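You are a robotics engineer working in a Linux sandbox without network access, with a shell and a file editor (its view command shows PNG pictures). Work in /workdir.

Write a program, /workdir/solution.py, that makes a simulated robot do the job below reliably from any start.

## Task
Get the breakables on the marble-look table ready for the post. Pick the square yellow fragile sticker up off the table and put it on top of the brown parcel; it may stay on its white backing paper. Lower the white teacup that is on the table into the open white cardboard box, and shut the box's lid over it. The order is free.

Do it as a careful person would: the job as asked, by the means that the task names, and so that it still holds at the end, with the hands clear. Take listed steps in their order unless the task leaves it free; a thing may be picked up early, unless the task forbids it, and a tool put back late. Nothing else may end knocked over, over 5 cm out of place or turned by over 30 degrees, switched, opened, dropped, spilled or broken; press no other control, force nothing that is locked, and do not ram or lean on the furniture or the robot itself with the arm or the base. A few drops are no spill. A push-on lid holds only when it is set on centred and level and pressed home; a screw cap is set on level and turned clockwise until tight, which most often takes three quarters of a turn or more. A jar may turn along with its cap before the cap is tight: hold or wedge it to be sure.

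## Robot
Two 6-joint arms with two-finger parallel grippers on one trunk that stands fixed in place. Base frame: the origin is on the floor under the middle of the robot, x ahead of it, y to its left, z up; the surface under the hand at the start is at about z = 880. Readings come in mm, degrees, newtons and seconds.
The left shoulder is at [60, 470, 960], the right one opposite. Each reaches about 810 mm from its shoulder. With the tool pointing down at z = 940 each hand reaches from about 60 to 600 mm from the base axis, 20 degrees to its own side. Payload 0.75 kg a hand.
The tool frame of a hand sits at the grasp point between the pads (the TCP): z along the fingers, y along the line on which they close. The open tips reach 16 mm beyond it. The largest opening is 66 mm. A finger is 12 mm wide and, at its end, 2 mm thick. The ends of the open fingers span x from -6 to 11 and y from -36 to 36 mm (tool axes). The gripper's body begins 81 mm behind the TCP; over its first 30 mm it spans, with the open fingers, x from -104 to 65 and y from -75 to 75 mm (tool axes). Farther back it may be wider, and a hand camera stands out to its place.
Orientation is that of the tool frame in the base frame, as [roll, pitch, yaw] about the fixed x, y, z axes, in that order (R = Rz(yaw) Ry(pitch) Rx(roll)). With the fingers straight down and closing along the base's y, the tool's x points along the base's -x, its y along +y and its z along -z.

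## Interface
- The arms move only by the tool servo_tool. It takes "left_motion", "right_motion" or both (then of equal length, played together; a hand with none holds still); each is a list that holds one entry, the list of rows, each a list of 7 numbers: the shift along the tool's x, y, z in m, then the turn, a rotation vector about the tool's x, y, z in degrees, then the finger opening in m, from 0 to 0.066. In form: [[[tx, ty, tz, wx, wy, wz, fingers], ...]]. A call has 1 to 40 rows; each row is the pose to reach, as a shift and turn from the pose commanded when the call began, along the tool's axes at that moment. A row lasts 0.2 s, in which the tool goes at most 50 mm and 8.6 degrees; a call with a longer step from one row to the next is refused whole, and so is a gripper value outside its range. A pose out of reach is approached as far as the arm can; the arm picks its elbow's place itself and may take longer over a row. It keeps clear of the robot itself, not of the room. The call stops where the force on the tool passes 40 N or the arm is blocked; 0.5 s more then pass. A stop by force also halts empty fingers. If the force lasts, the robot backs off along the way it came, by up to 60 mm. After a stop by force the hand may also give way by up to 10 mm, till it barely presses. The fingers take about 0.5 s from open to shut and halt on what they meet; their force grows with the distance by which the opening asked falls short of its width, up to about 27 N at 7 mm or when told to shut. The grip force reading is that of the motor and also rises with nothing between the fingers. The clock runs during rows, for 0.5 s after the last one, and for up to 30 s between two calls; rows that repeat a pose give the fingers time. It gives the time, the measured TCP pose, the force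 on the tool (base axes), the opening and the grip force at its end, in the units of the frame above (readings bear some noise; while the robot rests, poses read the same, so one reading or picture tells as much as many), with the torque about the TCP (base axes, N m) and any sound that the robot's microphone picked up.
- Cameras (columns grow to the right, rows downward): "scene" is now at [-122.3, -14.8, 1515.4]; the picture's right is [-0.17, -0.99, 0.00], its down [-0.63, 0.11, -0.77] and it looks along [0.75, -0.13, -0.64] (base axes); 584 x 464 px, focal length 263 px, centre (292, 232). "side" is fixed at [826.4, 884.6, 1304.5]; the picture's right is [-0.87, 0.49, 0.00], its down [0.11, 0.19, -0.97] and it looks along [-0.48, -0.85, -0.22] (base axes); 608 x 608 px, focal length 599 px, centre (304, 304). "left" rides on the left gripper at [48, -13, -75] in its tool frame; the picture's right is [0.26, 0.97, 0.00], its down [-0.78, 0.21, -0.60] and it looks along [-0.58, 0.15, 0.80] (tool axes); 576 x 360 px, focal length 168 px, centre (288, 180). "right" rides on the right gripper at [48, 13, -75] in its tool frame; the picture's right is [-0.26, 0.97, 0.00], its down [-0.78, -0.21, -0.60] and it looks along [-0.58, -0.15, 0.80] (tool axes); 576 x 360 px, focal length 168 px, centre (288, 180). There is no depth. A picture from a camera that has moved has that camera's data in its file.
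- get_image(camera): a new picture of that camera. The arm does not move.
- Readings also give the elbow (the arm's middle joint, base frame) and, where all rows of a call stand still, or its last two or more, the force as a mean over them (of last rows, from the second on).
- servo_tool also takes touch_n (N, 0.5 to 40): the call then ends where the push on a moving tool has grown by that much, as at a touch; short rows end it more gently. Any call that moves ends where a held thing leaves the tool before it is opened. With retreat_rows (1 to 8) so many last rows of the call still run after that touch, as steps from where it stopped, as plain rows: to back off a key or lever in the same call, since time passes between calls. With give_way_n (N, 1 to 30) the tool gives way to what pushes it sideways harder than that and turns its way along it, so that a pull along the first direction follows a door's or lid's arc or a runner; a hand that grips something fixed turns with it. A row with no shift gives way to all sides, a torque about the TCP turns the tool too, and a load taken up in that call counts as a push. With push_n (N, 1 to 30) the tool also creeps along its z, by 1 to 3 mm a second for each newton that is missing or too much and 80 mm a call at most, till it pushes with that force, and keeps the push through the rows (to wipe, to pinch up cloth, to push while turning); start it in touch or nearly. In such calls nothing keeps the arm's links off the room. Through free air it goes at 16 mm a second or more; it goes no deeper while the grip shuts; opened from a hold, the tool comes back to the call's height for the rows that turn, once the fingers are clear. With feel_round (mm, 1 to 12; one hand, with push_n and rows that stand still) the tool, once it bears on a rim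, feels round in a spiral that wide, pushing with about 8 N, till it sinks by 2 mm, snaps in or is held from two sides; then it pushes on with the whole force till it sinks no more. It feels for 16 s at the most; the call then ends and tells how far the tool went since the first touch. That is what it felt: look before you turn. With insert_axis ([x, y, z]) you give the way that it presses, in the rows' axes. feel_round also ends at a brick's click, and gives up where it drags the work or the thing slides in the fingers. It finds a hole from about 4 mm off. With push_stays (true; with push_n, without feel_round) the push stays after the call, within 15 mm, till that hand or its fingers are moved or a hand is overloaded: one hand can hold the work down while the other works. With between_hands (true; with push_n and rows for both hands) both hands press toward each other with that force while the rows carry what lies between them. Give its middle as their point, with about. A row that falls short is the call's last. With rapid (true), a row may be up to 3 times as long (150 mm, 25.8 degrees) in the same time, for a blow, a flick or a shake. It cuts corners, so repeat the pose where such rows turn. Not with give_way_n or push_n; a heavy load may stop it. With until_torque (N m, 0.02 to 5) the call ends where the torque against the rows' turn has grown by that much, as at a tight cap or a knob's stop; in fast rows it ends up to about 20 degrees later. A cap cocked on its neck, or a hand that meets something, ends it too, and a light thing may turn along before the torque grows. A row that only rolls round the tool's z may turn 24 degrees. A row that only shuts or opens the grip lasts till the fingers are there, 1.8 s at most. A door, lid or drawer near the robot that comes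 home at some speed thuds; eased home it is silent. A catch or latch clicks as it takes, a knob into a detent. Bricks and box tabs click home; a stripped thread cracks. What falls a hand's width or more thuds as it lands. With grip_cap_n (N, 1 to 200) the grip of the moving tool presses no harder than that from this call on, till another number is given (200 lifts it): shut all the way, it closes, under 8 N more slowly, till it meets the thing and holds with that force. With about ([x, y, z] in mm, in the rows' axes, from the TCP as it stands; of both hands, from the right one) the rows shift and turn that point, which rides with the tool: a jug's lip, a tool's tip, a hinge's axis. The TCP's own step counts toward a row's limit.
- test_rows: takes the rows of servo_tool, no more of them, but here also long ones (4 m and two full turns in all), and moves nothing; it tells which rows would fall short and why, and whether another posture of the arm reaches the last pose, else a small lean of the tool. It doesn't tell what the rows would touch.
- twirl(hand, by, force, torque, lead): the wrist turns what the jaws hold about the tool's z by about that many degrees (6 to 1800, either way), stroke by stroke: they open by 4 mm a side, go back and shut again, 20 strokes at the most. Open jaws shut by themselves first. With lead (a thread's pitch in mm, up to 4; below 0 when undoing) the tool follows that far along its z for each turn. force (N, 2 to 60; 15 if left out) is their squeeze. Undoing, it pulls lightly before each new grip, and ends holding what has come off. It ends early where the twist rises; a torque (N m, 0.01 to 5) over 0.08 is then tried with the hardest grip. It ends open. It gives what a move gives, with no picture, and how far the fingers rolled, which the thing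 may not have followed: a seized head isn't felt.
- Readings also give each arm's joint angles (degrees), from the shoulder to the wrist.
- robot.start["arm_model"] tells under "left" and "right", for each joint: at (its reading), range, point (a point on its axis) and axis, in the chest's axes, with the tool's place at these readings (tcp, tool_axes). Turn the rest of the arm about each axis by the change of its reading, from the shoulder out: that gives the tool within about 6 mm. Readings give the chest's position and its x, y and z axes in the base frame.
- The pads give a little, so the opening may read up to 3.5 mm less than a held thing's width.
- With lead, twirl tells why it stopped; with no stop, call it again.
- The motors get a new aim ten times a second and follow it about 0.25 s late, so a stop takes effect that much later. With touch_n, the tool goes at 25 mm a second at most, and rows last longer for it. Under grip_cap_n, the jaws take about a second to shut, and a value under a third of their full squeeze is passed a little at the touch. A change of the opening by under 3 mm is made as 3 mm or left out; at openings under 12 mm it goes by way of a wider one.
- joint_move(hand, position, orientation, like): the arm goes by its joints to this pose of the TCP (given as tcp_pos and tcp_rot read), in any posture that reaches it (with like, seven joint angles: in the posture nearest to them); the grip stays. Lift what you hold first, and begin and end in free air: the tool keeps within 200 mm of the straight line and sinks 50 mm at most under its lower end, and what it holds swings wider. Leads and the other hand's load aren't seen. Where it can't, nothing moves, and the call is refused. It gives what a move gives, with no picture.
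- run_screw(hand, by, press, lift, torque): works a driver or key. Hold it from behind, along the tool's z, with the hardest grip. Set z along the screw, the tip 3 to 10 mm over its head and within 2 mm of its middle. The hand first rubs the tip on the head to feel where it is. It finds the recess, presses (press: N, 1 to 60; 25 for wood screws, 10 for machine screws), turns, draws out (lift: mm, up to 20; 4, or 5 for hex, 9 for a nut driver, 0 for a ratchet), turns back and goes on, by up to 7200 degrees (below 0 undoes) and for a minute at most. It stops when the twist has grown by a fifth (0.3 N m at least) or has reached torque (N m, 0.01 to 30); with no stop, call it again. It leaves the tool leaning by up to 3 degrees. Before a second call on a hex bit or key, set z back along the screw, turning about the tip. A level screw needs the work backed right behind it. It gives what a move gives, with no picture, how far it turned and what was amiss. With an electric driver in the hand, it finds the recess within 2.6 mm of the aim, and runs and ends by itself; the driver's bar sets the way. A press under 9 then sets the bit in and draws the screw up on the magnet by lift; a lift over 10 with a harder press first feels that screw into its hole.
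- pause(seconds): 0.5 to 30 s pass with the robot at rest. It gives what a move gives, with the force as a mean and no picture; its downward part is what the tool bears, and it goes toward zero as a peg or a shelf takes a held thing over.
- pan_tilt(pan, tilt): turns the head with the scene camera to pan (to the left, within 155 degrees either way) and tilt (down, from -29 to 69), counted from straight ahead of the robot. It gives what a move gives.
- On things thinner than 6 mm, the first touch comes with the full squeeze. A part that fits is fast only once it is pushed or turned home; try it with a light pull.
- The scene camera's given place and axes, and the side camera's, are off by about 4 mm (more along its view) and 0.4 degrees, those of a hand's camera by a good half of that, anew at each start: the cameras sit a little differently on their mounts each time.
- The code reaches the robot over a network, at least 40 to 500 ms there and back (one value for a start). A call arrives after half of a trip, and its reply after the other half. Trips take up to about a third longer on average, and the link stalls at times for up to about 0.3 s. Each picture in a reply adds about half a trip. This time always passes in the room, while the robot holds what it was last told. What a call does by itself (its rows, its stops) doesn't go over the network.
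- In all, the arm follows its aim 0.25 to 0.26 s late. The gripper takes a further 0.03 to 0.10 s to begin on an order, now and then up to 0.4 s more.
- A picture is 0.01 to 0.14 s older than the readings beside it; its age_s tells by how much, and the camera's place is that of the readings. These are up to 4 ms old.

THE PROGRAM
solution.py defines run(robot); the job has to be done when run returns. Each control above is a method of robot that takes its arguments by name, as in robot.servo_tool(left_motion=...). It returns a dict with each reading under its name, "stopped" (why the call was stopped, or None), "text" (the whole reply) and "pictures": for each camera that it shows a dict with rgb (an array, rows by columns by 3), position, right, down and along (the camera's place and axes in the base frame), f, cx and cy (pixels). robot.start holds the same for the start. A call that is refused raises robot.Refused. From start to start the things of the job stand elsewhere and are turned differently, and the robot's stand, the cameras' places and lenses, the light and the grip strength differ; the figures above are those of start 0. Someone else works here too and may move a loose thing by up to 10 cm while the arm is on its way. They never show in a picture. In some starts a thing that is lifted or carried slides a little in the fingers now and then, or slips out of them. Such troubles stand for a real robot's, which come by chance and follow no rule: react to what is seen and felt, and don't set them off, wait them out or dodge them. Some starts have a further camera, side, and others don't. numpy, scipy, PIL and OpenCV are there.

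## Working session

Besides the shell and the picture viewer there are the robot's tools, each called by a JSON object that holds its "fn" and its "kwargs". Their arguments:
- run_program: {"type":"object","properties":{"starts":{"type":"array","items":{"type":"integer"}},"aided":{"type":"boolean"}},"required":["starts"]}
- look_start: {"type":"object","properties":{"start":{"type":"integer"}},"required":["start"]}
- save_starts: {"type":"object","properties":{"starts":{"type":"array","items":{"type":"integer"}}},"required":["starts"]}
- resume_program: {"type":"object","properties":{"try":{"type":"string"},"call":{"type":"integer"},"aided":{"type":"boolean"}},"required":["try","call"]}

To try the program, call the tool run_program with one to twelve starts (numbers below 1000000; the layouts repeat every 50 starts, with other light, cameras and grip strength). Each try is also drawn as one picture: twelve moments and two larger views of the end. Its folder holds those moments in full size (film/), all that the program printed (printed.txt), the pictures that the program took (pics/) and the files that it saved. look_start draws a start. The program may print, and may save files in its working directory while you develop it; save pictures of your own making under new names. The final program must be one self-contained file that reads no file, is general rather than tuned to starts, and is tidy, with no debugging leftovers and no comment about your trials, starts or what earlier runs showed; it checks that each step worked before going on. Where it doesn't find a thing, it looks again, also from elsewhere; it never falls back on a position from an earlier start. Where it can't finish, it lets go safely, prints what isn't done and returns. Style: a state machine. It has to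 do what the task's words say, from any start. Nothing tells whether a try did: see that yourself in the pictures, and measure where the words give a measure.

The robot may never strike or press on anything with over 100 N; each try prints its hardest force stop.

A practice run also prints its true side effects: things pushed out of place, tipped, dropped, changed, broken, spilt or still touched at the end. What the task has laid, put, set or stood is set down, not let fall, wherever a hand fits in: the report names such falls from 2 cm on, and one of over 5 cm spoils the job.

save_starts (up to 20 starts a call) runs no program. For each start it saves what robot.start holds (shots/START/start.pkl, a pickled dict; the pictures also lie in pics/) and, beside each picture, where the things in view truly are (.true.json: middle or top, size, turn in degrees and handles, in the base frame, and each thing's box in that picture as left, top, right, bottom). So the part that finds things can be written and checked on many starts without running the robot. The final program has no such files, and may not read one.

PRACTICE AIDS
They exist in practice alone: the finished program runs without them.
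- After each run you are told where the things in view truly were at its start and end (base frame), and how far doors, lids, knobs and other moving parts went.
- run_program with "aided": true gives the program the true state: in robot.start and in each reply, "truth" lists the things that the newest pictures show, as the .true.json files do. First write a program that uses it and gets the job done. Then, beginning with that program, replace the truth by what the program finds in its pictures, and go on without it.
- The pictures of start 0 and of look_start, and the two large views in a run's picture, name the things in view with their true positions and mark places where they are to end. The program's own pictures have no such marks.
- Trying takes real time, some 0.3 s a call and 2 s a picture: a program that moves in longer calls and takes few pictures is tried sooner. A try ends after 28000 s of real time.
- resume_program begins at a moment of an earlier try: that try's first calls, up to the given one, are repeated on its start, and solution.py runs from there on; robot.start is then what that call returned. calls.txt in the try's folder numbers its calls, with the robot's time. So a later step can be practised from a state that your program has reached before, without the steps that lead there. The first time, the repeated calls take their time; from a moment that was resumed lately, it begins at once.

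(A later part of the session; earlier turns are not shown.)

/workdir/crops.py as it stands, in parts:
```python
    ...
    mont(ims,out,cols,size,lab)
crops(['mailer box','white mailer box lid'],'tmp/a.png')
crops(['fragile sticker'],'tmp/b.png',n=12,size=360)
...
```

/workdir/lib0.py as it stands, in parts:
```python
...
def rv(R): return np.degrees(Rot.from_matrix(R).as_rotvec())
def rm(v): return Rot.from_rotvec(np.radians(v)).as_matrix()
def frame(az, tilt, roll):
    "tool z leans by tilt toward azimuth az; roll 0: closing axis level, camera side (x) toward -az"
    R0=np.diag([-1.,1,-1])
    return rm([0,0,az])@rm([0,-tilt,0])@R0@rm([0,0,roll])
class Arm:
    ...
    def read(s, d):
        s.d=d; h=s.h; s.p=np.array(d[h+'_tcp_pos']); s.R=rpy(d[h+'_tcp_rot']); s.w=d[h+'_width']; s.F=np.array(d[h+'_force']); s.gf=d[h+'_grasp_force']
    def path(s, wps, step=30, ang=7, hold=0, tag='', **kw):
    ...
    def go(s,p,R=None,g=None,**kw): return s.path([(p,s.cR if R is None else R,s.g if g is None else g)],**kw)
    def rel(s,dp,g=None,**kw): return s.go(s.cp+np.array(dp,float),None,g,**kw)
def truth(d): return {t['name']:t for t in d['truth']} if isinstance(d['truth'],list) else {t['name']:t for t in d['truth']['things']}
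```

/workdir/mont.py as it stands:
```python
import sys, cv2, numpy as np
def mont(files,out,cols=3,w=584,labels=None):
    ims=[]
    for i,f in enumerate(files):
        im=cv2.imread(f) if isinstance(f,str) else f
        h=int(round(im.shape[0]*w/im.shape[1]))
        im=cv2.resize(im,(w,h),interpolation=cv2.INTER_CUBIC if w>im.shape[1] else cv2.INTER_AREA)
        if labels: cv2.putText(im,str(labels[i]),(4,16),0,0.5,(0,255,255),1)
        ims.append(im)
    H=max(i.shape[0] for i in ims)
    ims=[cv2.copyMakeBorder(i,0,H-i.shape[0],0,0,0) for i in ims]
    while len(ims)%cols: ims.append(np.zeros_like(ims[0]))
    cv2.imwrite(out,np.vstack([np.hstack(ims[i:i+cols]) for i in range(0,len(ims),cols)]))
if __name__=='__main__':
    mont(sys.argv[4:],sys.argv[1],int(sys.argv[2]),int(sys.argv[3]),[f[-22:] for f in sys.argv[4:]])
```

View /workdir/runs/003_start9/film.png

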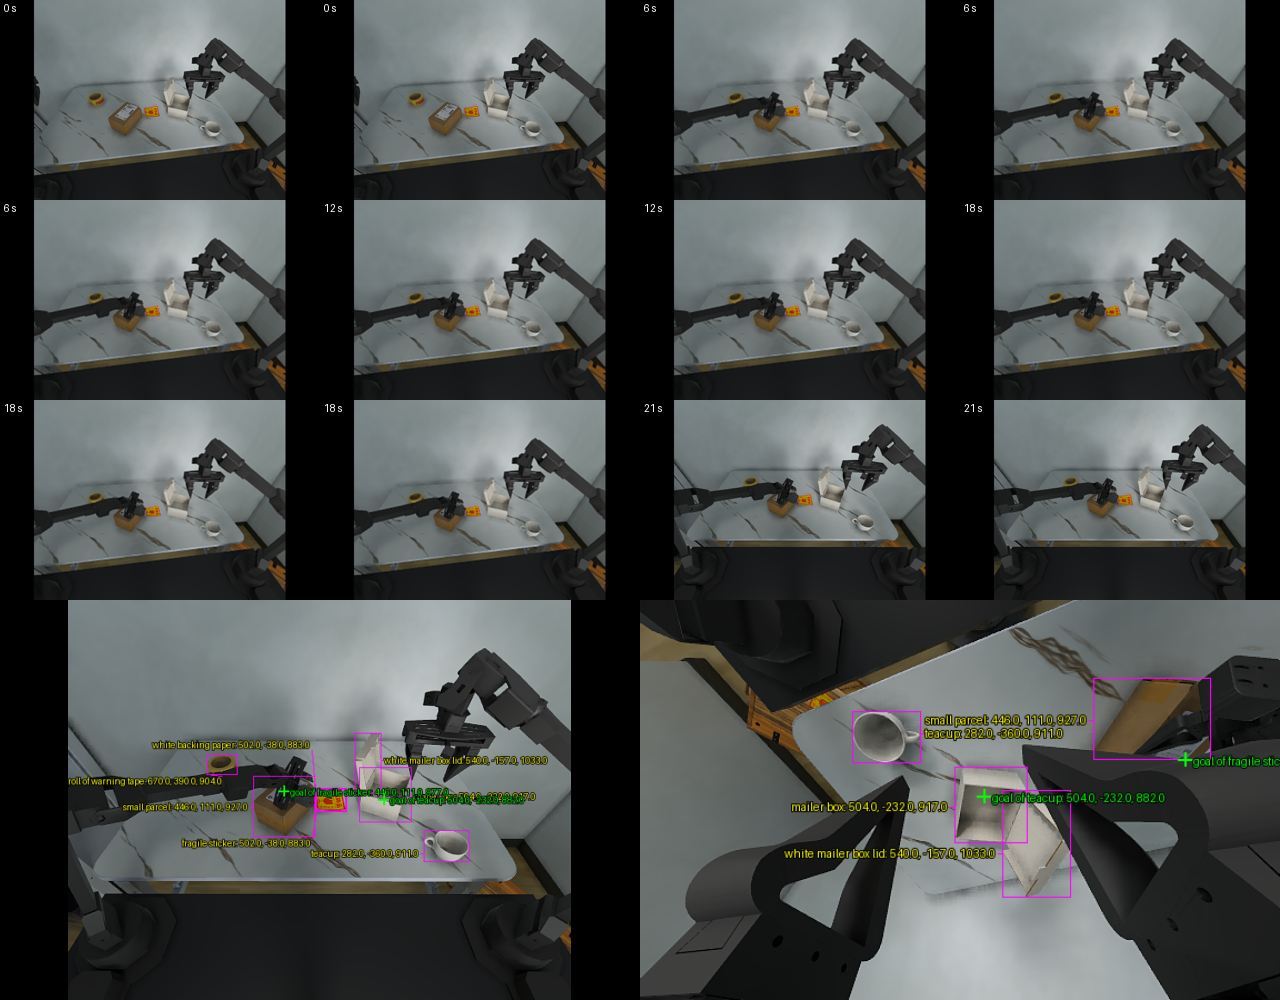

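```bash
cd /workdir; cat > truthlib.py <<'E'
import pickle, json, glob, os, numpy as np
def load(s):
    d=pickle.load(open(f'/workdir/shots/{s}/start.pkl','rb')); T={}
    for f in glob.glob(f'/workdir/shots/{s}/pics/*.true.json'):
        for t in json.load(open(f))['things']: T[t['name']]=t
    return d,simple(T)
def simple(T):
    if isinstance(T,list): T={t['name']:t for t in T}
    o={}
    if 'fragile sticker' in T:
        st=T['fragile sticker']; c=np.array(st['own_corners']); v=c[1]-c[3]
        o['sticker']=np.array([*st['centre'][:2],np.degrees(np.arctan2(v[1],v[0]))]); o['corners']=c
    if 'small parcel' in T: p=T['small parcel']; o['parcel']=np.array([*p['centre'][:2],p['yaw']])
    if 'teacup' in T:
        c=T['teacup']; a=np.radians(c['yaw']); o['cup']=np.array([c['centre'][0]-13*np.cos(a),c['centre'][1]-13*np.sin(a),c['yaw']])
    if 'white mailer box lid' in T:
        l=T['white mailer box lid']; ax=l['axis']; yaw=np.degrees(np.arctan2(-ax[1],-ax[0]))
        b=T.get('white mailer box')
        if b: o['box']=np.array([*b['top'][:2],b['yaw']])
        else:
            a=np.radians(yaw); o['box']=np.array([l['pivot'][0]+65*np.sin(a),l['pivot'][1]-65*np.cos(a),yaw])
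        o['lid']=l['now']
    if 'roll of warning tape' in T: o['tape']=np.array(T['roll of warning tape']['centre'][:2])
    return o
E
cat > lay.py <<'E'
from truthlib import *; import cv2; from mont import mont
ims=[]
for s in range(40):
    d,T=load(s); im=np.full((210,300,3),255,np.uint8); k=0.25
    P=lambda p:(int(150-p[1]*k),int(205-p[0]*k))
    def rect(c,a,x0,x1,y0,y1,col):
        a=np.radians(a);R=np.array([[np.cos(a),-np.sin(a)],[np.sin(a),np.cos(a)]])
        cv2.polylines(im,[np.array([P(c[:2]+R@q) for q in [(x0,y0),(x1,y0),(x1,y1),(x0,y1)]])],True,col,1)
    p=T['parcel'];rect(p,p[2],-59,59,-89,89,(0,80,160))
    b=T['box'];rect(b,b[2],-80,80,-65,65,(0,0,0));rect(b,b[2],-80,80,65,99,(255,0,0))
    t=T['sticker'];rect(t,t[2]+45,-50,50,-50,50,(0,0,255))
    c=T['cup'];cv2.circle(im,P(c),11,(0,150,0));rect(c,c[2],43,69,-4,4,(0,150,0))
    for y in(470,-470):cv2.circle(im,P((60,y)),8,(0,0,0),-1)
    cv2.putText(im,str(s),(140,200),0,.5,(0,0,0));cv2.rectangle(im,(0,0),(299,209),(200,200,200))
    ims.append(im)
mont(ims,'tmp/a.png',6,300)
E
python3 lay.py
cat > e2.py <<'E'
def run(robot):
    L=Arm(robot,'left'); T=truth(robot.start)
    cam=robot.start['pictures']['side']; print(cam['position'],cam['along'])
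    p=np.array([430,230,1020.]); v=p-cam['position']; az=np.degrees(np.arctan2(v[1],v[0])); print(az)
    for a in (az+90,az):
        a=(a+180)%360-180
        R=frame(a,0,0)
        L.go(p,R,66,hold=2); robot.get_image(camera='side')
        L.go(p,R,0,hold=4); robot.get_image(camera='side'); robot.get_image(camera='left')
    c=np.array(T['fragile sticker']['own_corners'][1]); u=np.array([1,-1,0])/2**.5
    L.go(p,frame(-45,0,90),40)
    R=frame(-45,50,90)
    d=L.go(c-u*60+[0,0,100],R,40); robot.get_image(camera='left')
    d=L.go(c-u*30+[0,0,50],R,40)
    for i in range(4): L.rel([0,0,-2])
    for i in range(4): L.rel([0,0,2])
    for i in range(4): L.rel([2,2,0])
    for i in range(4): L.rel([-2,-2,0])
    robot.get_image(camera='left');robot.get_image(camera='side')
    d=L.rel([0,0,-60],touch_n=3,step=3); print(d['stopped'])
    L.rel([0,0,0],hold=3)
    robot.get_image(camera='left');robot.get_image(camera='side')
E
cat lib0.py e2.py > solution.py
```

```text
(no output)
```

View /workdir/tmp/a.png

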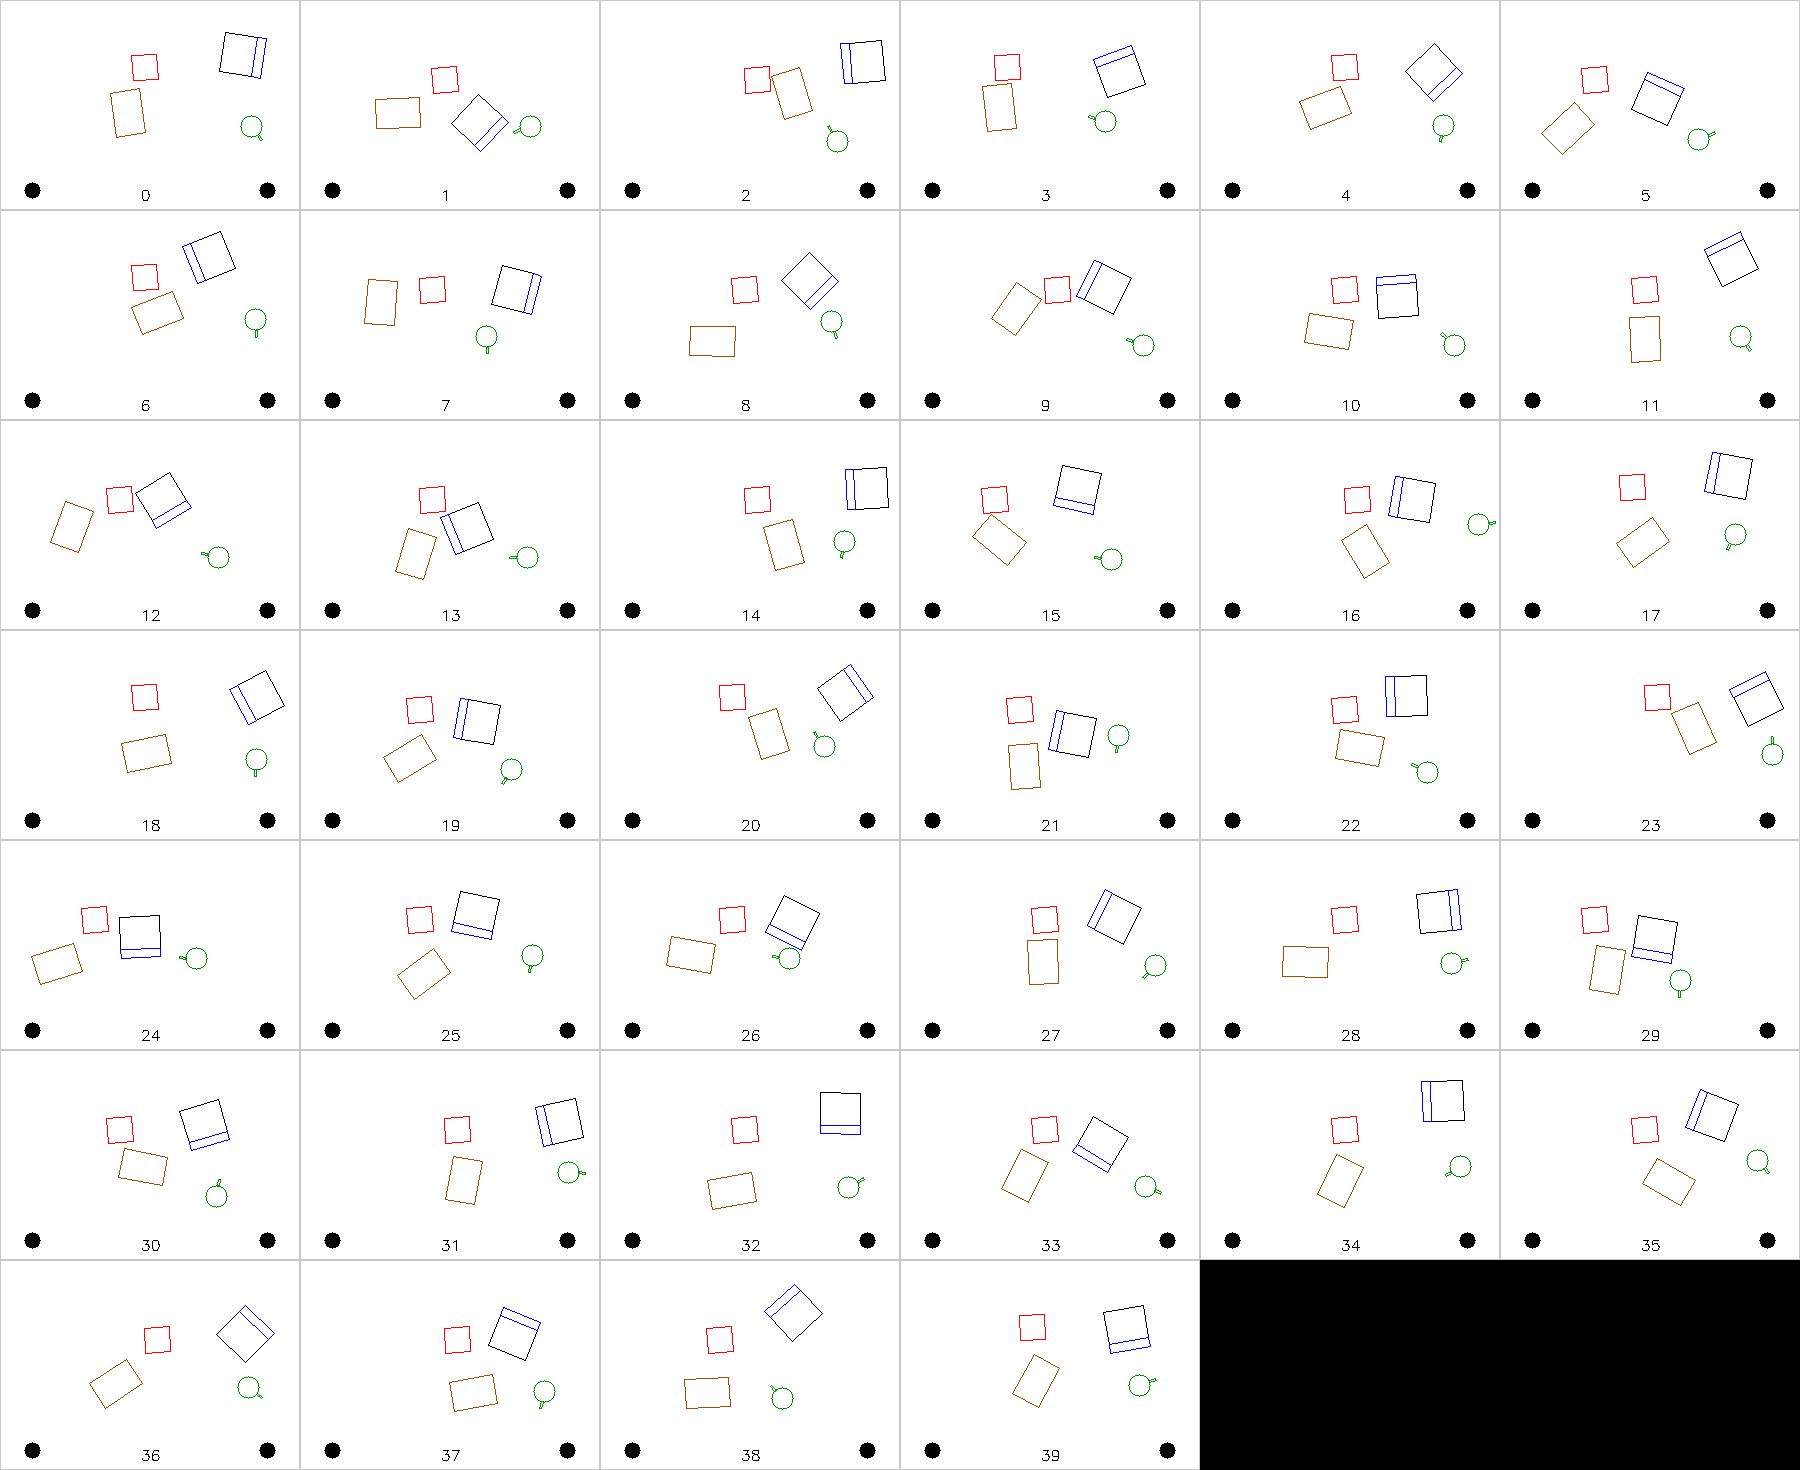

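{"fn": "run_program", "kwargs": {"starts": [30], "aided": true}}

```text
start 30: the program ran to its end; ended at 42 s after 36 calls; force stops 0; side effects: none; picture: runs/004_start30/film.png
truly, at the start (base frame, mm): fragile sticker middle [500.0, 120.0, 883.0], its own corners [[548.0, 171.0, 884.0], [450.0, 166.0, 895.0], [452.0, 69.0, 884.0], [551.0, 73.0, 893.0]], 100% lying open; small parcel middle [351.0, 27.0, 927.0], turned 169.0 degrees; teacup middle [247.0, -270.0, 911.0], turned -10.0 degrees; white mailer box lid middle [455.0, -238.0, 1033.0], turned to 105.0 degrees (shut 0.0, open 115.0); mailer box middle [535.0, -214.0, 917.0], turned 106.0 degrees
truly, at the end (base frame, mm): fragile sticker middle [500.0, 120.0, 883.0], its own corners [[548.0, 171.0, 884.0], [450.0, 166.0, 895.0], [452.0, 69.0, 884.0], [551.0, 73.0, 893.0]], 100% lying open; small parcel middle [351.0, 27.0, 927.0], turned 169.0 degrees; teacup middle [247.0, -270.0, 911.0], turned -10.0 degrees; white mailer box lid middle [455.0, -238.0, 1033.0], turned to 105.0 degrees (shut 0.0, open 115.0); white backing paper middle [500.0, 120.0, 883.0], its own corners [[550.0, 173.0, 885.0], [448.0, 168.0, 895.0], [450.0, 66.0, 885.0], [553.0, 71.0, 894.0]], 100% lying open; roll of warning tape middle [705.0, 385.0, 904.0], turned -90.0 degrees; mailer box middle [535.0, -214.0, 917.0], turned 106.0 degrees
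truly, parts that move: white mailer box lid turns from 0 (shut) to 115 (open) degrees: 105 at the start, 105 to 105 on the way, 105 at the end
41.5] err=[-0.9  1.8  0.5] rerr=[ 0.2 -0.2 -0.2] F=[-5.1  4.8  2.9] w=39.6 gf=0.1 stop=None pics=[] 
[left ] t=23.1 p=[428.3 188.6 939.8] err=[-0.5  1.4  0.8] rerr=[ 0.3 -0.1 -0.1] F=[-5.4  4.8  3.7] w=39.6 gf=0.0 stop=None pics=[] 
[left ] t=24.1 p=[429.  188.2 939.4] err=[0.2 1.  2.4] rerr=[ 0.1 -0.3 -0.1] F=[-2.1  3.8  3.5] w=39.6 gf=0.1 stop=None pics=[] 
[left ] t=25.1 p=[429.  188.2 939.2] err=[0.2 1.  0.2] rerr=[ 0.2 -0.2 -0.1] F=[-3.7  3.4  1.5] w=39.6 gf=0.1 stop=None pics=[] 
[left ] t=26.1 p=[428.5 188.9 938.1] err=[-0.3  1.7 -2.9] rerr=[ 0.5 -0.1 -0.1] F=[-0.8  1.9  0.2] w=39.6 gf=0.1 stop=None pics=[] 
[left ] t=27.1 p=[427.9 189.6 936.8] err=[-0.9  2.4 -6.2] rerr=[0.8 0.4 0. ] F=[-2.3  2.2 -1.1] w=39.6 gf=0.0 stop=None pics=[] 
[left ] t=28.1 p=[427.8 190.  936.3] err=[-1.   2.8 -8.7] rerr=[1.  0.6 0.1] F=[-5.1  2.1 -1.7] w=39.6 gf=0.1 stop=None pics=[] 
[left ] t=29.2 p=[428.9 191.2 936.7] err=[-1.9  2.  -8.3] rerr=[1.1 0.5 0. ] F=[-6.4  0.6 -0.3] w=39.6 gf=0.0 stop=None pics=[] 
[left ] t=30.2 p=[430.1 192.8 937.1] err=[-2.7  1.6 -7.9] rerr=[0.9 0.5 0. ] F=[-5.4  0.7 -0.1] w=39.6 gf=0.0 stop=None pics=[] 
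[left ] t=31.2 p=[432.3 194.8 937.8] err=[-2.5  1.6 -7.2] rerr=[0.8 0.4 0. ] F=[-6.6  1.2 -0.4] w=39.6 gf=0.1 stop=None pics=[] 
[left ] t=32.2 p=[434.7 197.4 938.4] err=[-2.1  2.2 -6.6] rerr=[0.8 0.4 0.1] F=[-7.   1.6  0. ] w=39.6 gf=0.0 stop=None pics=[] 
[left ] t=33.2 p=[433.9 196.3 938.8] err=[-0.9  3.1 -6.2] rerr=[0.8 0.4 0. ] F=[-2.8  3.   0.2] w=39.6 gf=0.2 stop=None pics=[] 
[left ] t=34.2 p=[431.8 192.8 938.9] err=[-1.   1.6 -6.1] rerr=[ 0.7  0.4 -0.2] F=[ 0.7  1.  -1. ] w=39.6 gf=0.0 stop=None pics=[] 
[left ] t=35.2 p=[430.3 190.7 939.2] err=[-0.5  1.5 -5.8] rerr=[ 0.7  0.4 -0.2] F=[ 3.3  0.  -1.3] w=39.6 gf=0.1 stop=None pics=[] 
[left ] t=36.3 p=[429.  188.3 939.1] err=[ 0.2  1.1 -5.9] rerr=[ 0.7  0.4 -0.2] F=[ 5.3 -1.6 -1.5] w=39.6 gf=0.0 stop=None pics=[] 
[left ] t=38.8 p=[430.  188.3 939.6] err=[ 0.2  1.1 -5.9] rerr=[ 0.7  0.4 -0.2] F=[-0.9  0.3 -1.2] w=39.6 gf=0.1 stop=stopped in row 4 (left hand): the force on the tool changed by as much as was asked; the commanded pose now lies on the row's line, as far along as the tool got pics=[] 
stopped in row 4 (left hand): the force on the tool changed by as much as was asked; the commanded pose now lies on the row's line, as far along as the tool got
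[left ] t=40.5 p=[428.4 188.9 937.6] err=[-1.4  1.7 -7.9] rerr=[1.1 1.2 0.1] F=[ 2.2  0.  -2.5] w=39.6 gf=0.1 stop=None pics=[]
```

```bash
cd /workdir; head -14 runs/004_start30/printed.txt; ls runs/004_start30/pics/*.png; cd runs/004_start30/pics; python3 - <<'E'
import sys; sys.path.insert(0,'/workdir')
import glob,cv2,numpy as np
from mont import mont
fs=sorted(glob.glob('*.png'))[4:]
g=lambda f:(255*(cv2.imread(f)/255.)**0.6).astype(np.uint8)
S=[f for f in fs if 'side' in f]; Lf=[f for f in fs if 'left' in f]
mont([g(f) for f in S],'/workdir/tmp/a.png',3,608,S); mont([g(f) for f in Lf],'/workdir/tmp/b.png',3,576,Lf)
E
```

```text
[ 678.2  960.8 1306.3] [-0.3 -0.9 -0.2]
-108.75891560608072
[left ] t=3.3 p=[ 427.3  232.4 1018.2] err=[-2.7  2.4 -1.8] rerr=[0.6 0.6 0.2] F=[-12.   10.1  -3.9] w=66.0 gf=0.0 stop=None pics=[] 
[left ] t=6.0 p=[ 428.7  230.9 1018.6] err=[-1.3  0.9 -1.4] rerr=[0.7 0.2 0.2] F=[-11.4   7.6  -4.6] w=0.0 gf=20.5 stop=None pics=[] 
[left ] t=10.7 p=[ 429.7  230.2 1019.1] err=[-0.3  0.2 -0.9] rerr=[0.5 0.2 0.1] F=[-13.6   8.2  -8. ] w=65.5 gf=0.0 stop=None pics=[] 
[left ] t=13.4 p=[ 430.3  230.  1018.9] err=[ 0.3  0.  -1.1] rerr=[ 0.3 -0.   0.1] F=[-4.3  2.9 -0.7] w=0.0 gf=21.2 stop=None pics=[] 
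[left ] t=15.9 p=[ 430.3  230.5 1018.8] err=[ 0.3  0.5 -1.2] rerr=[0.5 0.1 0.3] F=[ 4.6 -3.3  4.2] w=39.6 gf=0.0 stop=None pics=[] 
[left ] t=18.4 p=[409.2 208.2 986.4] err=[ 1.6 -0.2 -8.6] rerr=[ 1.3  0.9 -0.5] F=[12.  -6.4  1.1] w=39.6 gf=0.1 stop=None pics=[] 
[left ] t=20.0 p=[425.7 191.4 944.3] err=[-3.1  4.2 -0.7] rerr=[ 0.8 -0.1 -0.6] F=[-8.3  7.4  2.8] w=39.6 gf=0.1 stop=None pics=[] 
[left ] t=21.0 p=[427.  189.6 941.8] err=[-1.8  2.4 -1.2] rerr=[ 0.4 -0.  -0.1] F=[-8.7  7.6  3.5] w=39.6 gf=0.2 stop=None pics=[] 
[left ] t=22.1 p=[427.9 189.  941.5] err=[-0.9  1.8  0.5] rerr=[ 0.2 -0.2 -0.2] F=[-5.1  4.8  2.9] w=39.6 gf=0.1 stop=None pics=[] 
[left ] t=23.1 p=[428.3 188.6 939.8] err=[-0.5  1.4  0.8] rerr=[ 0.3 -0.1 -0.1] F=[-5.4  4.8  3.7] w=39.6 gf=0.0 stop=None pics=[] 
[left ] t=24.1 p=[429.  188.2 939.4] err=[0.2 1.  2.4] rerr=[ 0.1 -0.3 -0.1] F=[-2.1  3.8  3.5] w=39.6 gf=0.1 stop=None pics=[] 
[left ] t=25.1 p=[429.  188.2 939.2] err=[0.2 1.  0.2] rerr=[ 0.2 -0.2 -0.1] F=[-3.7  3.4  1.5] w=39.6 gf=0.1 stop=None pics=[] 
runs/004_start30/pics/000_left.png
runs/004_start30/pics/000_right.png
runs/004_start30/pics/000_scene.png
runs/004_start30/pics/000_side.png
runs/004_start30/pics/002_side.png
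runs/004_start30/pics/005_side.png
runs/004_start30/pics/006_left.png
runs/004_start30/pics/008_side.png
runs/004_start30/pics/011_side.png
runs/004_start30/pics/012_left.png
runs/004_start30/pics/016_left.png
runs/004_start30/pics/037_left.png
runs/004_start30/pics/038_side.png
runs/004_start30/pics/042_left.png
runs/004_start30/pics/043_side.png
```

View /workdir/tmp/a.png

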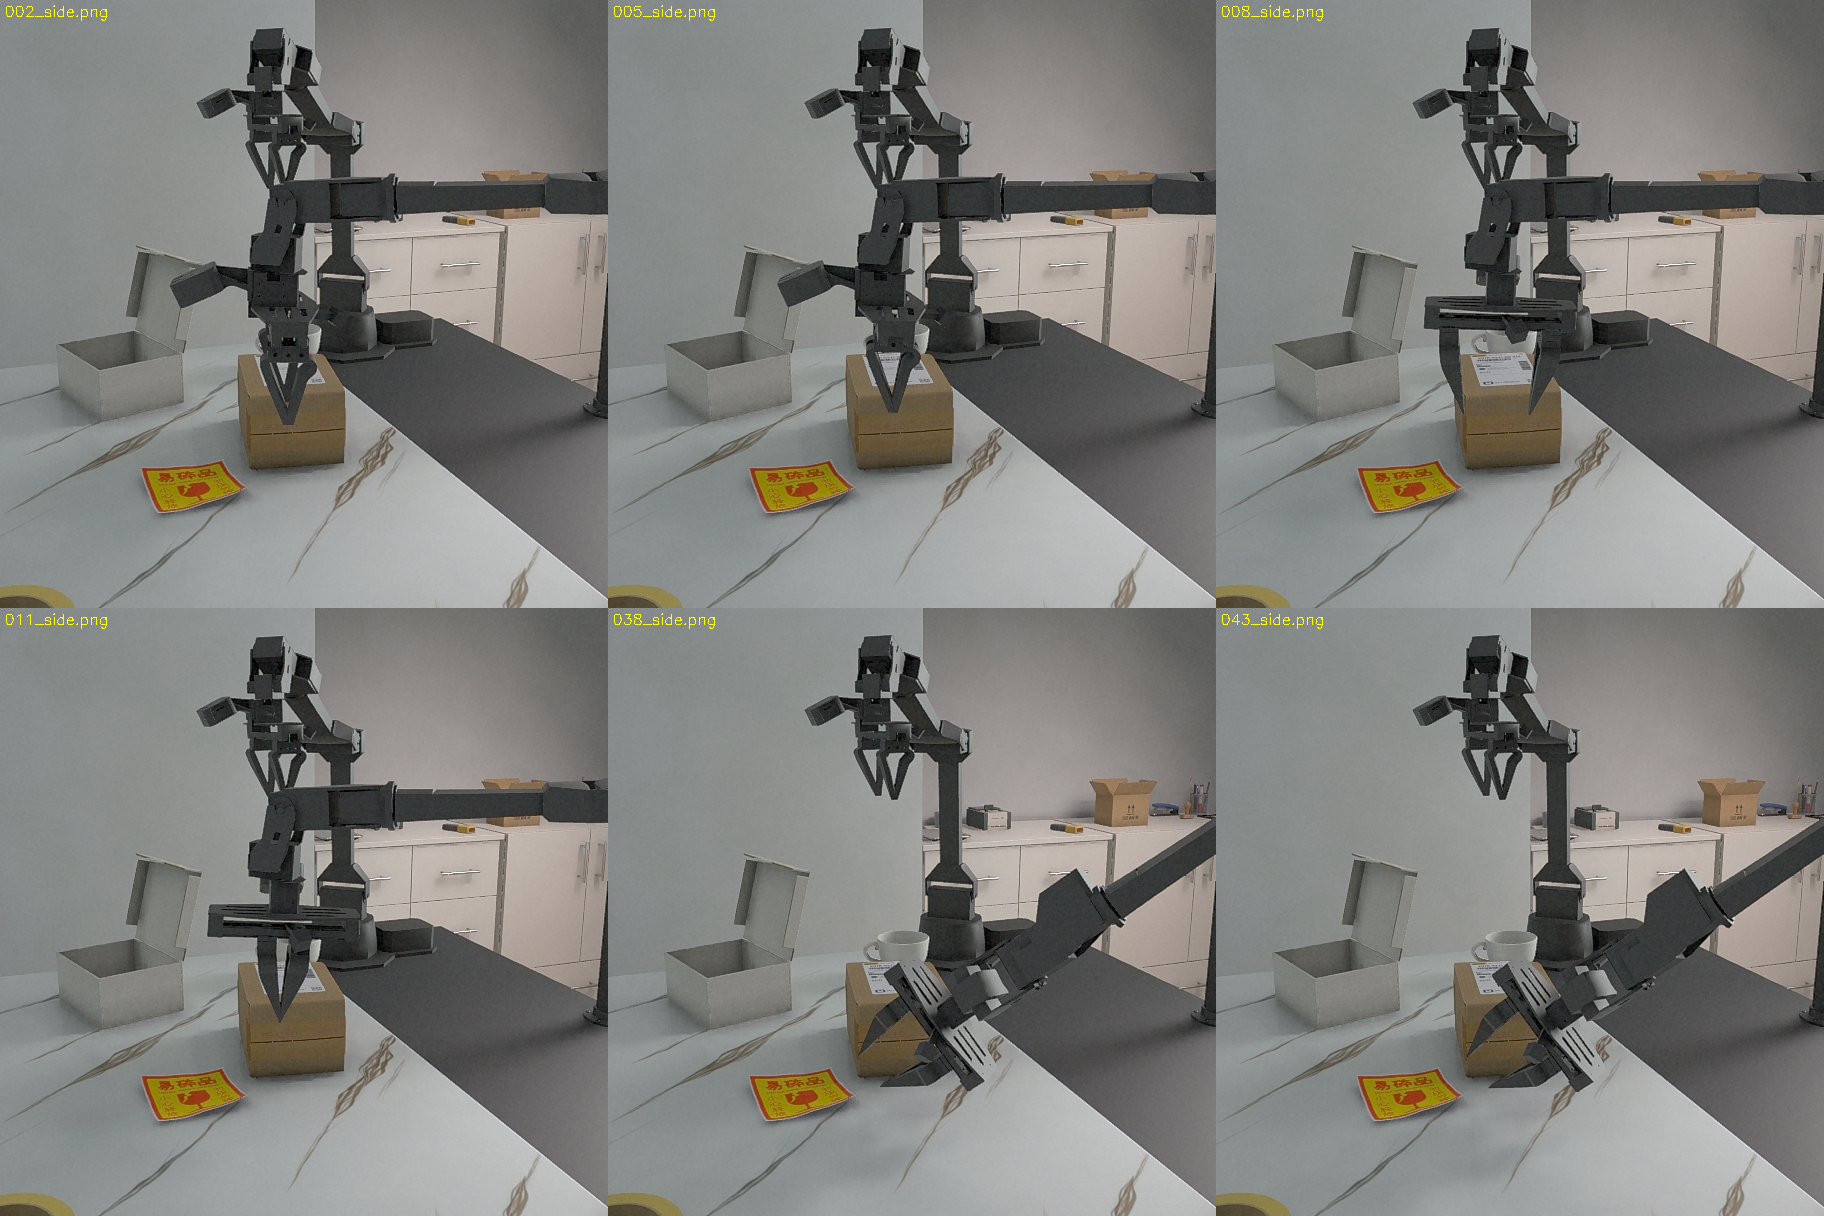

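View /workdir/tmp/b.png

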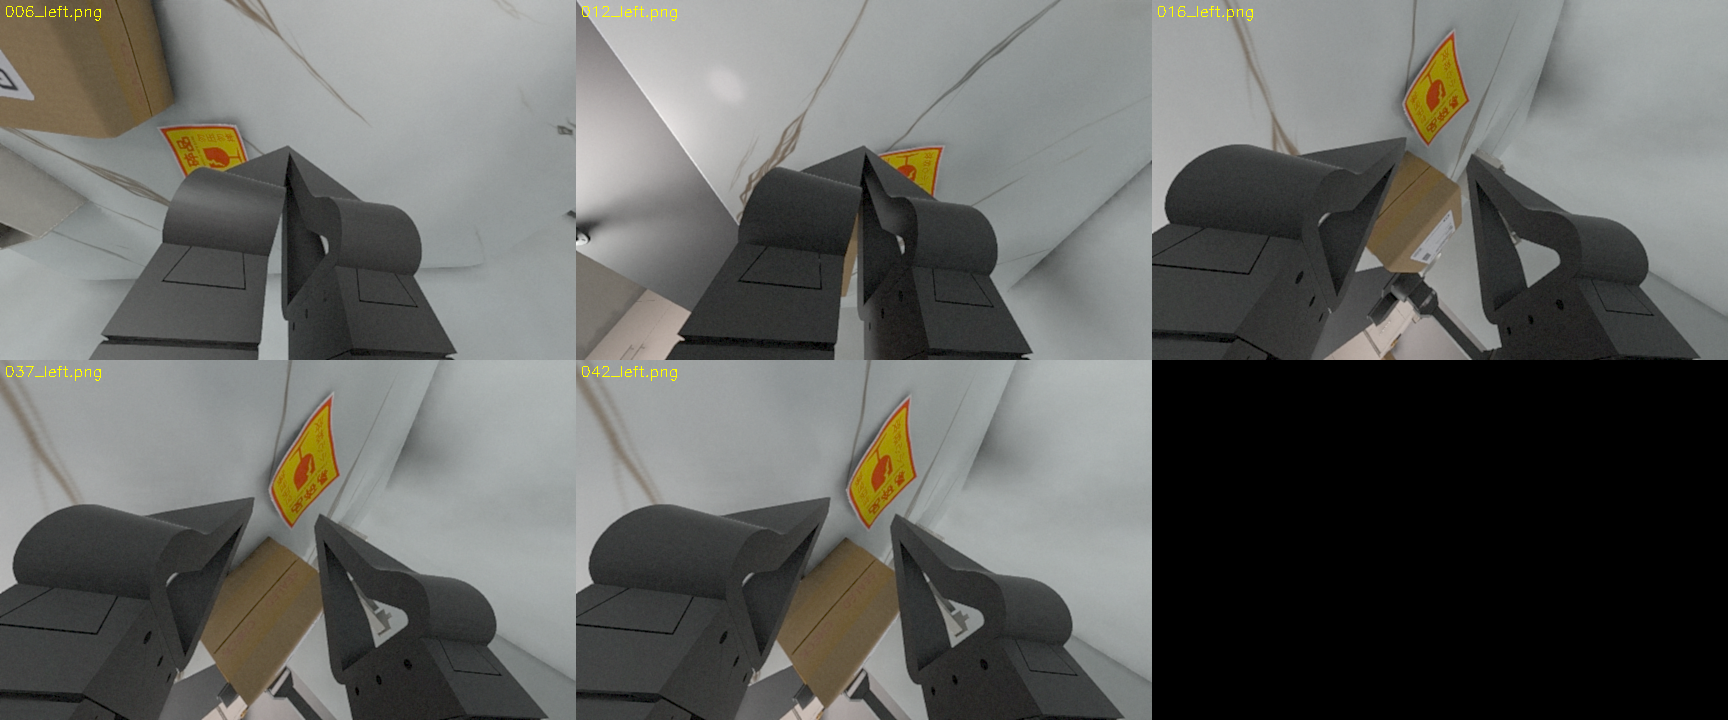

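```bash
cd /workdir
cat > vis0.py <<'E'
import cv2
from scipy.ndimage import map_coordinates
from scipy.optimize import least_squares
TABLE=880.
class Cam:
    def __init__(s,pic):
        s.p=np.array(pic['position'],float); R=np.column_stack([pic['right'],pic['down'],pic['along']]); U,_,V=np.linalg.svd(R); s.R=U@V
        s.f=pic['f']; s.c=np.array([pic['cx'],pic['cy']])-.5; s.rgb=pic['rgb']
    def proj(s,P):
        q=(P-s.p)@s.R; return q[...,:2]/np.maximum(q[...,2:],5)*s.f+s.c
    def plane(s,uv,z):
        uv=np.atleast_2d(uv); d=np.column_stack([(uv-s.c)/s.f,np.ones(len(uv))])@s.R.T
        return s.p+d*((z-s.p[2])/d[:,2:])
def sticker_pts(uv,sh=(13.5,3.5,1.0)):
    s=(uv[:,0]+uv[:,1])/2**.5; t=(uv[:,1]-uv[:,0])/2**.5
    return np.column_stack([s,t,.5+sh[0]*(s/69)**2+sh[1]*(t/69)**2+sh[2]*s/69])
def square(h,n=12,m=.92):
    a=np.linspace(-h*m,h*m,n); o=np.ones(n)*h
    uv=np.vstack([np.c_[a,-o],np.c_[o,a],np.c_[-a,o],np.c_[-o,-a]]); nr=np.repeat([[0,-1],[1,0],[0,1],[-1,0]],n,0)
    return uv,nr
def place(P,q): return P@rm([0,0,q[2]]).T+[q[0],q[1],TABLE]
def sat(rgb):
    f=rgb.astype(np.float32); return (f[...,0]-f[...,2])/(f[...,0]+f[...,2]+20)
def samp(im,uv): return map_coordinates(im,[uv[...,1],uv[...,0]],order=1,mode='nearest')
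def fit_sticker(cam,q,pivot,sh=(13.5,3.5,1.0),h=49,sig=(6,4),init=True,dbg=None):
    S=sat(cam.rgb); G=cam.rgb.astype(np.float32).max(2)
    uv,nr=square(h); P=place(sticker_pts(uv,sh),q); Pn=place(sticker_pts(uv+nr*1.,sh),q)
    def pr(x,P): return cam.proj((P-pivot-x[:3])@rm(x[3:])+pivot)
    x=np.zeros(6)
    for rng in ([25,16,10,5,3,3] if init else [5,3,3]):
        a=pr(x,P); n=pr(x,Pn)-a
        t=np.gradient(a.reshape(4,-1,2),axis=1).reshape(-1,2); nn=np.c_[t[:,1],-t[:,0]]; nn/=np.linalg.norm(nn,axis=1)[:,None]; nn*=np.sign((nn*n).sum(1))[:,None]
        ts=np.arange(-rng-2,rng+2.01,.25); U=a[:,None]+nn[:,None]*ts[None,:,None]; v=samp(S,U); g=samp(G,U)
        resp=(v[:,:-16]-v[:,16:])*(v[:,16:]<.12)*(v[:,:-16]>.55)*(g[:,16:]>.45*g[:,:-16])
        k=resp.argmax(1); ok=resp.max(1)>.4; off=np.zeros(len(a))
        for i in np.where(ok)[0]:
            seg=samp(cam.rgb[...,2].astype(np.float32),U[i,max(k[i]-2,0):k[i]+19]); d=np.maximum(np.diff(seg),0)**2
            off[i]=ts[max(k[i]-2,0)]+.25*((d*(np.arange(len(d))+.5)).sum()/(d.sum()+1e-9))
        tgt=a+nn*off[:,None]
        f=lambda x:np.r_[((pr(x,P)-tgt)*nn).sum(1)[ok]/.5,x[:3]/sig[0],x[3:]/sig[1]]
        r=least_squares(f,x,loss='soft_l1'); x=r.x
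    if dbg is not None: dbg.update(a=pr(x,P),tgt=tgt[ok],res=((pr(x,P)-tgt)*nn).sum(1),ok=ok)
    return x,ok.sum(),np.sqrt(np.mean((r.fun[:-6]*.5)**2))
E
cat > t1.py <<'E'
exec(open('lib0.py').read()); exec(open('vis0.py').read())
import json, truthlib
def pic(f):
    d=json.load(open(f[:-4]+'.json')); d['rgb']=cv2.imread(f)[...,::-1]; return d
data=[]
for s in (24,30,33,15,28,25,1,4,26,36,20):
    d,T=truthlib.load(s); data.append((Cam(d['pictures']['side']),T['sticker']))
def cost(p):
    o=[]
    for cam,q in data:
        dbg={}; x,n,e=fit_sticker(cam,q,cam.p,p[:3],p[3],(4,.4),dbg=dbg); o.append(e)
    return np.mean(o)
for p in [(13.5,3.5,1,49),(13.5,3.5,1,48.5),(13.5,3.5,1,49.5),(15,3.5,1,49),(12,3.5,1,49),(13.5,2,1,49),(13.5,5,1,49)]: print(p,cost(p))
d,T=truthlib.load(30)
for n in('016','037','042'):
    cam=Cam(pic(f'runs/004_start30/pics/{n}_left.png'))
    Rt=cam.R@np.linalg.inv(np.column_stack([[.2569,.9664,0],[-.7775,.2069,-.5958],[-.575,.153,.803]])); tcp=cam.p-Rt@[48,-13,-75]
    print(tcp,fit_sticker(cam,T['sticker'],tcp))
E
python3 t1.py
```

```text
(13.5, 3.5, 1, 49) 0.35681497336763407
(13.5, 3.5, 1, 48.5) 0.3535959522791132
(13.5, 3.5, 1, 49.5) 0.36670488020095604
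(15, 3.5, 1, 49) 0.42036174723832187
(12, 3.5, 1, 49) 0.4290223445233878
(13.5, 2, 1, 49) 0.4161528681029731
(13.5, 5, 1, 49) 0.448665906745582
[408.4 207.1 987. ] (array([-3.3, -1.7,  3.7, -1.1, -2.2,  1.7]), np.int64(47), np.float64(0.2743646368678378))
[428.3 187.2 939.5] (array([-3.3,  0.9,  1.5,  0.2, -1.4,  1.8]), np.int64(47), np.float64(0.35621316677872467))
[427.7 188.  938.1] (array([-3.2,  0.5,  1.5,  0.1, -1.5,  1.9]), np.int64(47), np.float64(0.3573503294986347))
```

```bash
cd /workdir; cat >> lib0.py <<'E'
def settle(A,p,R,g=None,tol=1.2,n=6,tag=''):
    A.go(np.array(p)+(A.cp-A.p),R@A.R.T@A.cR,g,step=15,tag=tag)
    for i in range(n):
        e=p-A.p; w=rv(R@A.R.T)
        if np.linalg.norm(e)<tol and np.linalg.norm(w)<1.5: break
        A.go(A.cp+e,rm(w*.7)@A.cR,g,tag=tag+'+')
    print('  settled',tag,i,p-A.p)
E
cat > e3.py <<'E'
def run(robot):
    import builtins; log=open('log.txt','w'); pr=builtins.print
    L=Arm(robot,'left')
    def snap(): 
        d=robot.get_image(camera='side'); T=truth(d); s=T['fragile sticker']; print('  TRUTH',s['own_corners'],s['centre'],s['lies_open'],T.get('white backing paper',{}).get('own_corners')); return s
    for tilt,dep in TESTS:
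        s=snap(); c=np.array(s['own_corners']); v=c[1]-c[3]; q=[*s['centre'][:2],np.degrees(np.arctan2(v[1],v[0]))]
        az=q[2]-180; u=np.array([np.cos(np.radians(az)),np.sin(np.radians(az)),0]); corner=c[1]-u*2.5; corner[2]=880
        R=frame(az,tilt,90); w=30; sg=-np.sign(R[2,1]); tip=np.array([2.5,sg*(w/2+2),16])
        E=np.zeros(6)
        def goto(tp,tag,tol=1.2):
            settle(L,tp-R@tip-E[:3],rm(-E[3:])@R,w,tol=tol,tag=tag)
        def look():
            d=robot.get_image(camera='left'); L.read(d); x,n,e=fit_sticker(Cam(d['pictures']['left']),q,L.p); E[:]=x
            print('  look',x,n,e,'tip rel corner',L.p+x[:3]+rm(x[3:])@L.R@tip-corner)
        L.go(corner-u*20+[0,0,100]-R@tip,R,w)
        goto(corner-u*20+[0,0,30],'pre',3); look()
        goto(corner-u*10+[0,0,8],'pre2'); look()
        goto(corner-u*8+[0,0,2],'low'); look(); snap()
        goto(corner+u*dep+[0,0,2],'in'); robot.get_image(camera='left'); snap()
        L.go(L.cp+L.cR[:,1]*sg*w/4,None,w/2,step=2,tag='half'); robot.get_image(camera='left'); snap()
        L.go(L.cp+L.cR[:,1]*sg*w/4,None,0,step=2,hold=3,tag='close'); robot.get_image(camera='left'); snap()
        L.rel([0,0,80],step=10,tag='lift'); robot.get_image(camera='left'); snap()
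        R2=frame(az,55,90)
        L.go(L.cp,R2,tag='tilt'); snap()
        settle(L,corner+u*5+[0,0,24]-E[:3],rm(-E[3:])@R2,0,tol=3,tag='down')
        L.go(L.cp,None,20,hold=2); snap()
        L.rel(-u*35+[0,0,5],step=8); L.rel([0,0,80]); 
    snap()
TESTS=[(45,15),(25,12)]
E
cat lib0.py vis0.py e3.py > solution.py
```

```text
(no output)
```

{"fn": "run_program", "kwargs": {"starts": [30], "aided": true}}

```text
start 30: the program crashed; ended at 9 s after 5 calls; force stops 0; side effects: none; picture: runs/005_start30/film.png
truly, at the start (base frame, mm): fragile sticker middle [500.0, 120.0, 883.0], its own corners [[548.0, 171.0, 884.0], [450.0, 166.0, 895.0], [452.0, 69.0, 884.0], [551.0, 73.0, 893.0]], 100% lying open; small parcel middle [351.0, 27.0, 927.0], turned 169.0 degrees; teacup middle [247.0, -270.0, 911.0], turned -10.0 degrees; white mailer box lid middle [455.0, -238.0, 1033.0], turned to 105.0 degrees (shut 0.0, open 115.0); mailer box middle [535.0, -214.0, 917.0], turned 106.0 degrees
truly, at the end (base frame, mm): fragile sticker middle [500.0, 120.0, 883.0], its own corners [[548.0, 171.0, 884.0], [450.0, 166.0, 895.0], [452.0, 69.0, 884.0], [551.0, 73.0, 893.0]], 100% lying open; small parcel middle [313.0, 105.0, 927.0], turned 169.0 degrees; teacup middle [247.0, -270.0, 911.0], turned -10.0 degrees; white mailer box lid middle [455.0, -238.0, 1033.0], turned to 105.0 degrees (shut 0.0, open 115.0); white backing paper middle [500.0, 120.0, 883.0], its own corners [[550.0, 173.0, 885.0], [448.0, 168.0, 895.0], [450.0, 66.0, 885.0], [553.0, 71.0, 894.0]], 100% lying open; roll of warning tape middle [705.0, 385.0, 904.0], turned -90.0 degrees; mailer box middle [535.0, -214.0, 917.0], turned 106.0 degrees
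truly, parts that move: white mailer box lid turns from 0 (shut) to 115 (open) degrees: 105 at the start, 105 to 105 on the way, 105 at the end
  TRUTH [[548.0, 171.0, 884.0], [450.0, 166.0, 895.0], [452.0, 69.0, 884.0], [551.0, 73.0, 893.0]] [500.0, 120.0, 883.0] 1.0 None
[left ] t=5.2 p=[ 428.9  181.8 1000.4] err=[-3.4  2.9 -2.9] rerr=[ 1.1  0.1 -0.2] F=[-9.2  7.2 -0.5] w=30.0 gf=0.1 stop=None pics=[] 
[left pre] t=7.1 p=[436.4 175.5 940. ] err=[ 0.8 -0.5  3.7] rerr=[ 0.4 -0.3 -0.3] F=[ 2.7 -0.4  5.7] w=30.0 gf=0.1 stop=None pics=[] 
[left pre+] t=8.1 p=[432.3 179.7 932.1] err=[0.8 0.2 2.5] rerr=[ 0.1 -0.3 -0.1] F=[3.8 0.3 5.2] w=30.0 gf=0.1 stop=None pics=[] 
  settled pre 1 [-0.  -0.8  1.2]
Traceback (most recent call last):
  File "solution.py", line 103, in run
    goto(corner-u*20+[0,0,30],'pre',3); look()
                                        ~~~~^^
  File "solution.py", line 100, in look
    d=robot.get_image(camera='left'); L.read(d); x,n,e=fit_sticker(Cam(d['pictures']['left']),q,L.p); E[:]=x
                                      ~~~~~~^^^
  File "solution.py", line 15, in read
    s.d=d; h=s.h; s.p=np.array(d[h+'_tcp_pos']); s.R=rpy(d[h+'_tcp_rot']); s.w=d[h+'_width']; s.F=np.array(d[h+'_force']); s.gf=d[h+'_grasp_force']
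                               ~^^^^^^^^^^^^^^
KeyError: 'left_tcp_pos'
```

```bash
cd /workdir; sed -i "s/ L.read(d); x,n,e/ x,n,e/" e3.py; cat >> lib0.py <<'E'
import builtins
_log=open('log.txt','w') if 'Robot' in str(type(globals().get('robot'))) or __name__!='__main__' else None
def print(*a):
    if _log: builtins.print(*a,file=_log,flush=True)
    else: builtins.print(*a)
E
sed -i "/import builtins; log=open/d" e3.py; cat lib0.py vis0.py e3.py > solution.py
cat > view.py <<'E'
import sys,glob,cv2,numpy as np,json
from mont import mont
# view.py run cam out cols w [x y z halfsize_mm] [first last]
run,cam,out,cols,w=sys.argv[1:6]; w=int(w); A=[float(a) for a in sys.argv[6:]]
run=glob.glob(f'/workdir/runs/{run}*')[0]
fs=sorted(glob.glob(f'{run}/pics/*_{cam}.png'),key=lambda f:int(f.split('/')[-1].split('_')[0]))[1:]
if len(A) in(2,6): fs=fs[int(A[-2]):int(A[-1])]
ims=[]
for f in fs:
    im=cv2.imread(f); im=(255*(im/255.)**0.7).astype(np.uint8)
    if len(A)>=4:
        d=json.load(open(f[:-4]+'.json')); v=np.array(A[:3])-d['position']; z=v@d['along']; cx=d['cx']+d['f']*(v@d['right'])/z; cy=d['cy']+d['f']*(v@d['down'])/z; k=w/(2*A[3]*d['f']/z)
        im=cv2.warpAffine(im,np.array([[k,0,w/2-k*cx],[0,k,w*.4-k*cy]]),(w,int(w*.8)),flags=cv2.INTER_CUBIC)
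    ims.append(im)
mont(ims,out,int(cols),w,[f.split('/')[-1][:-4] for f in fs]); print(len(fs))
E
```

```text
(no output)
```

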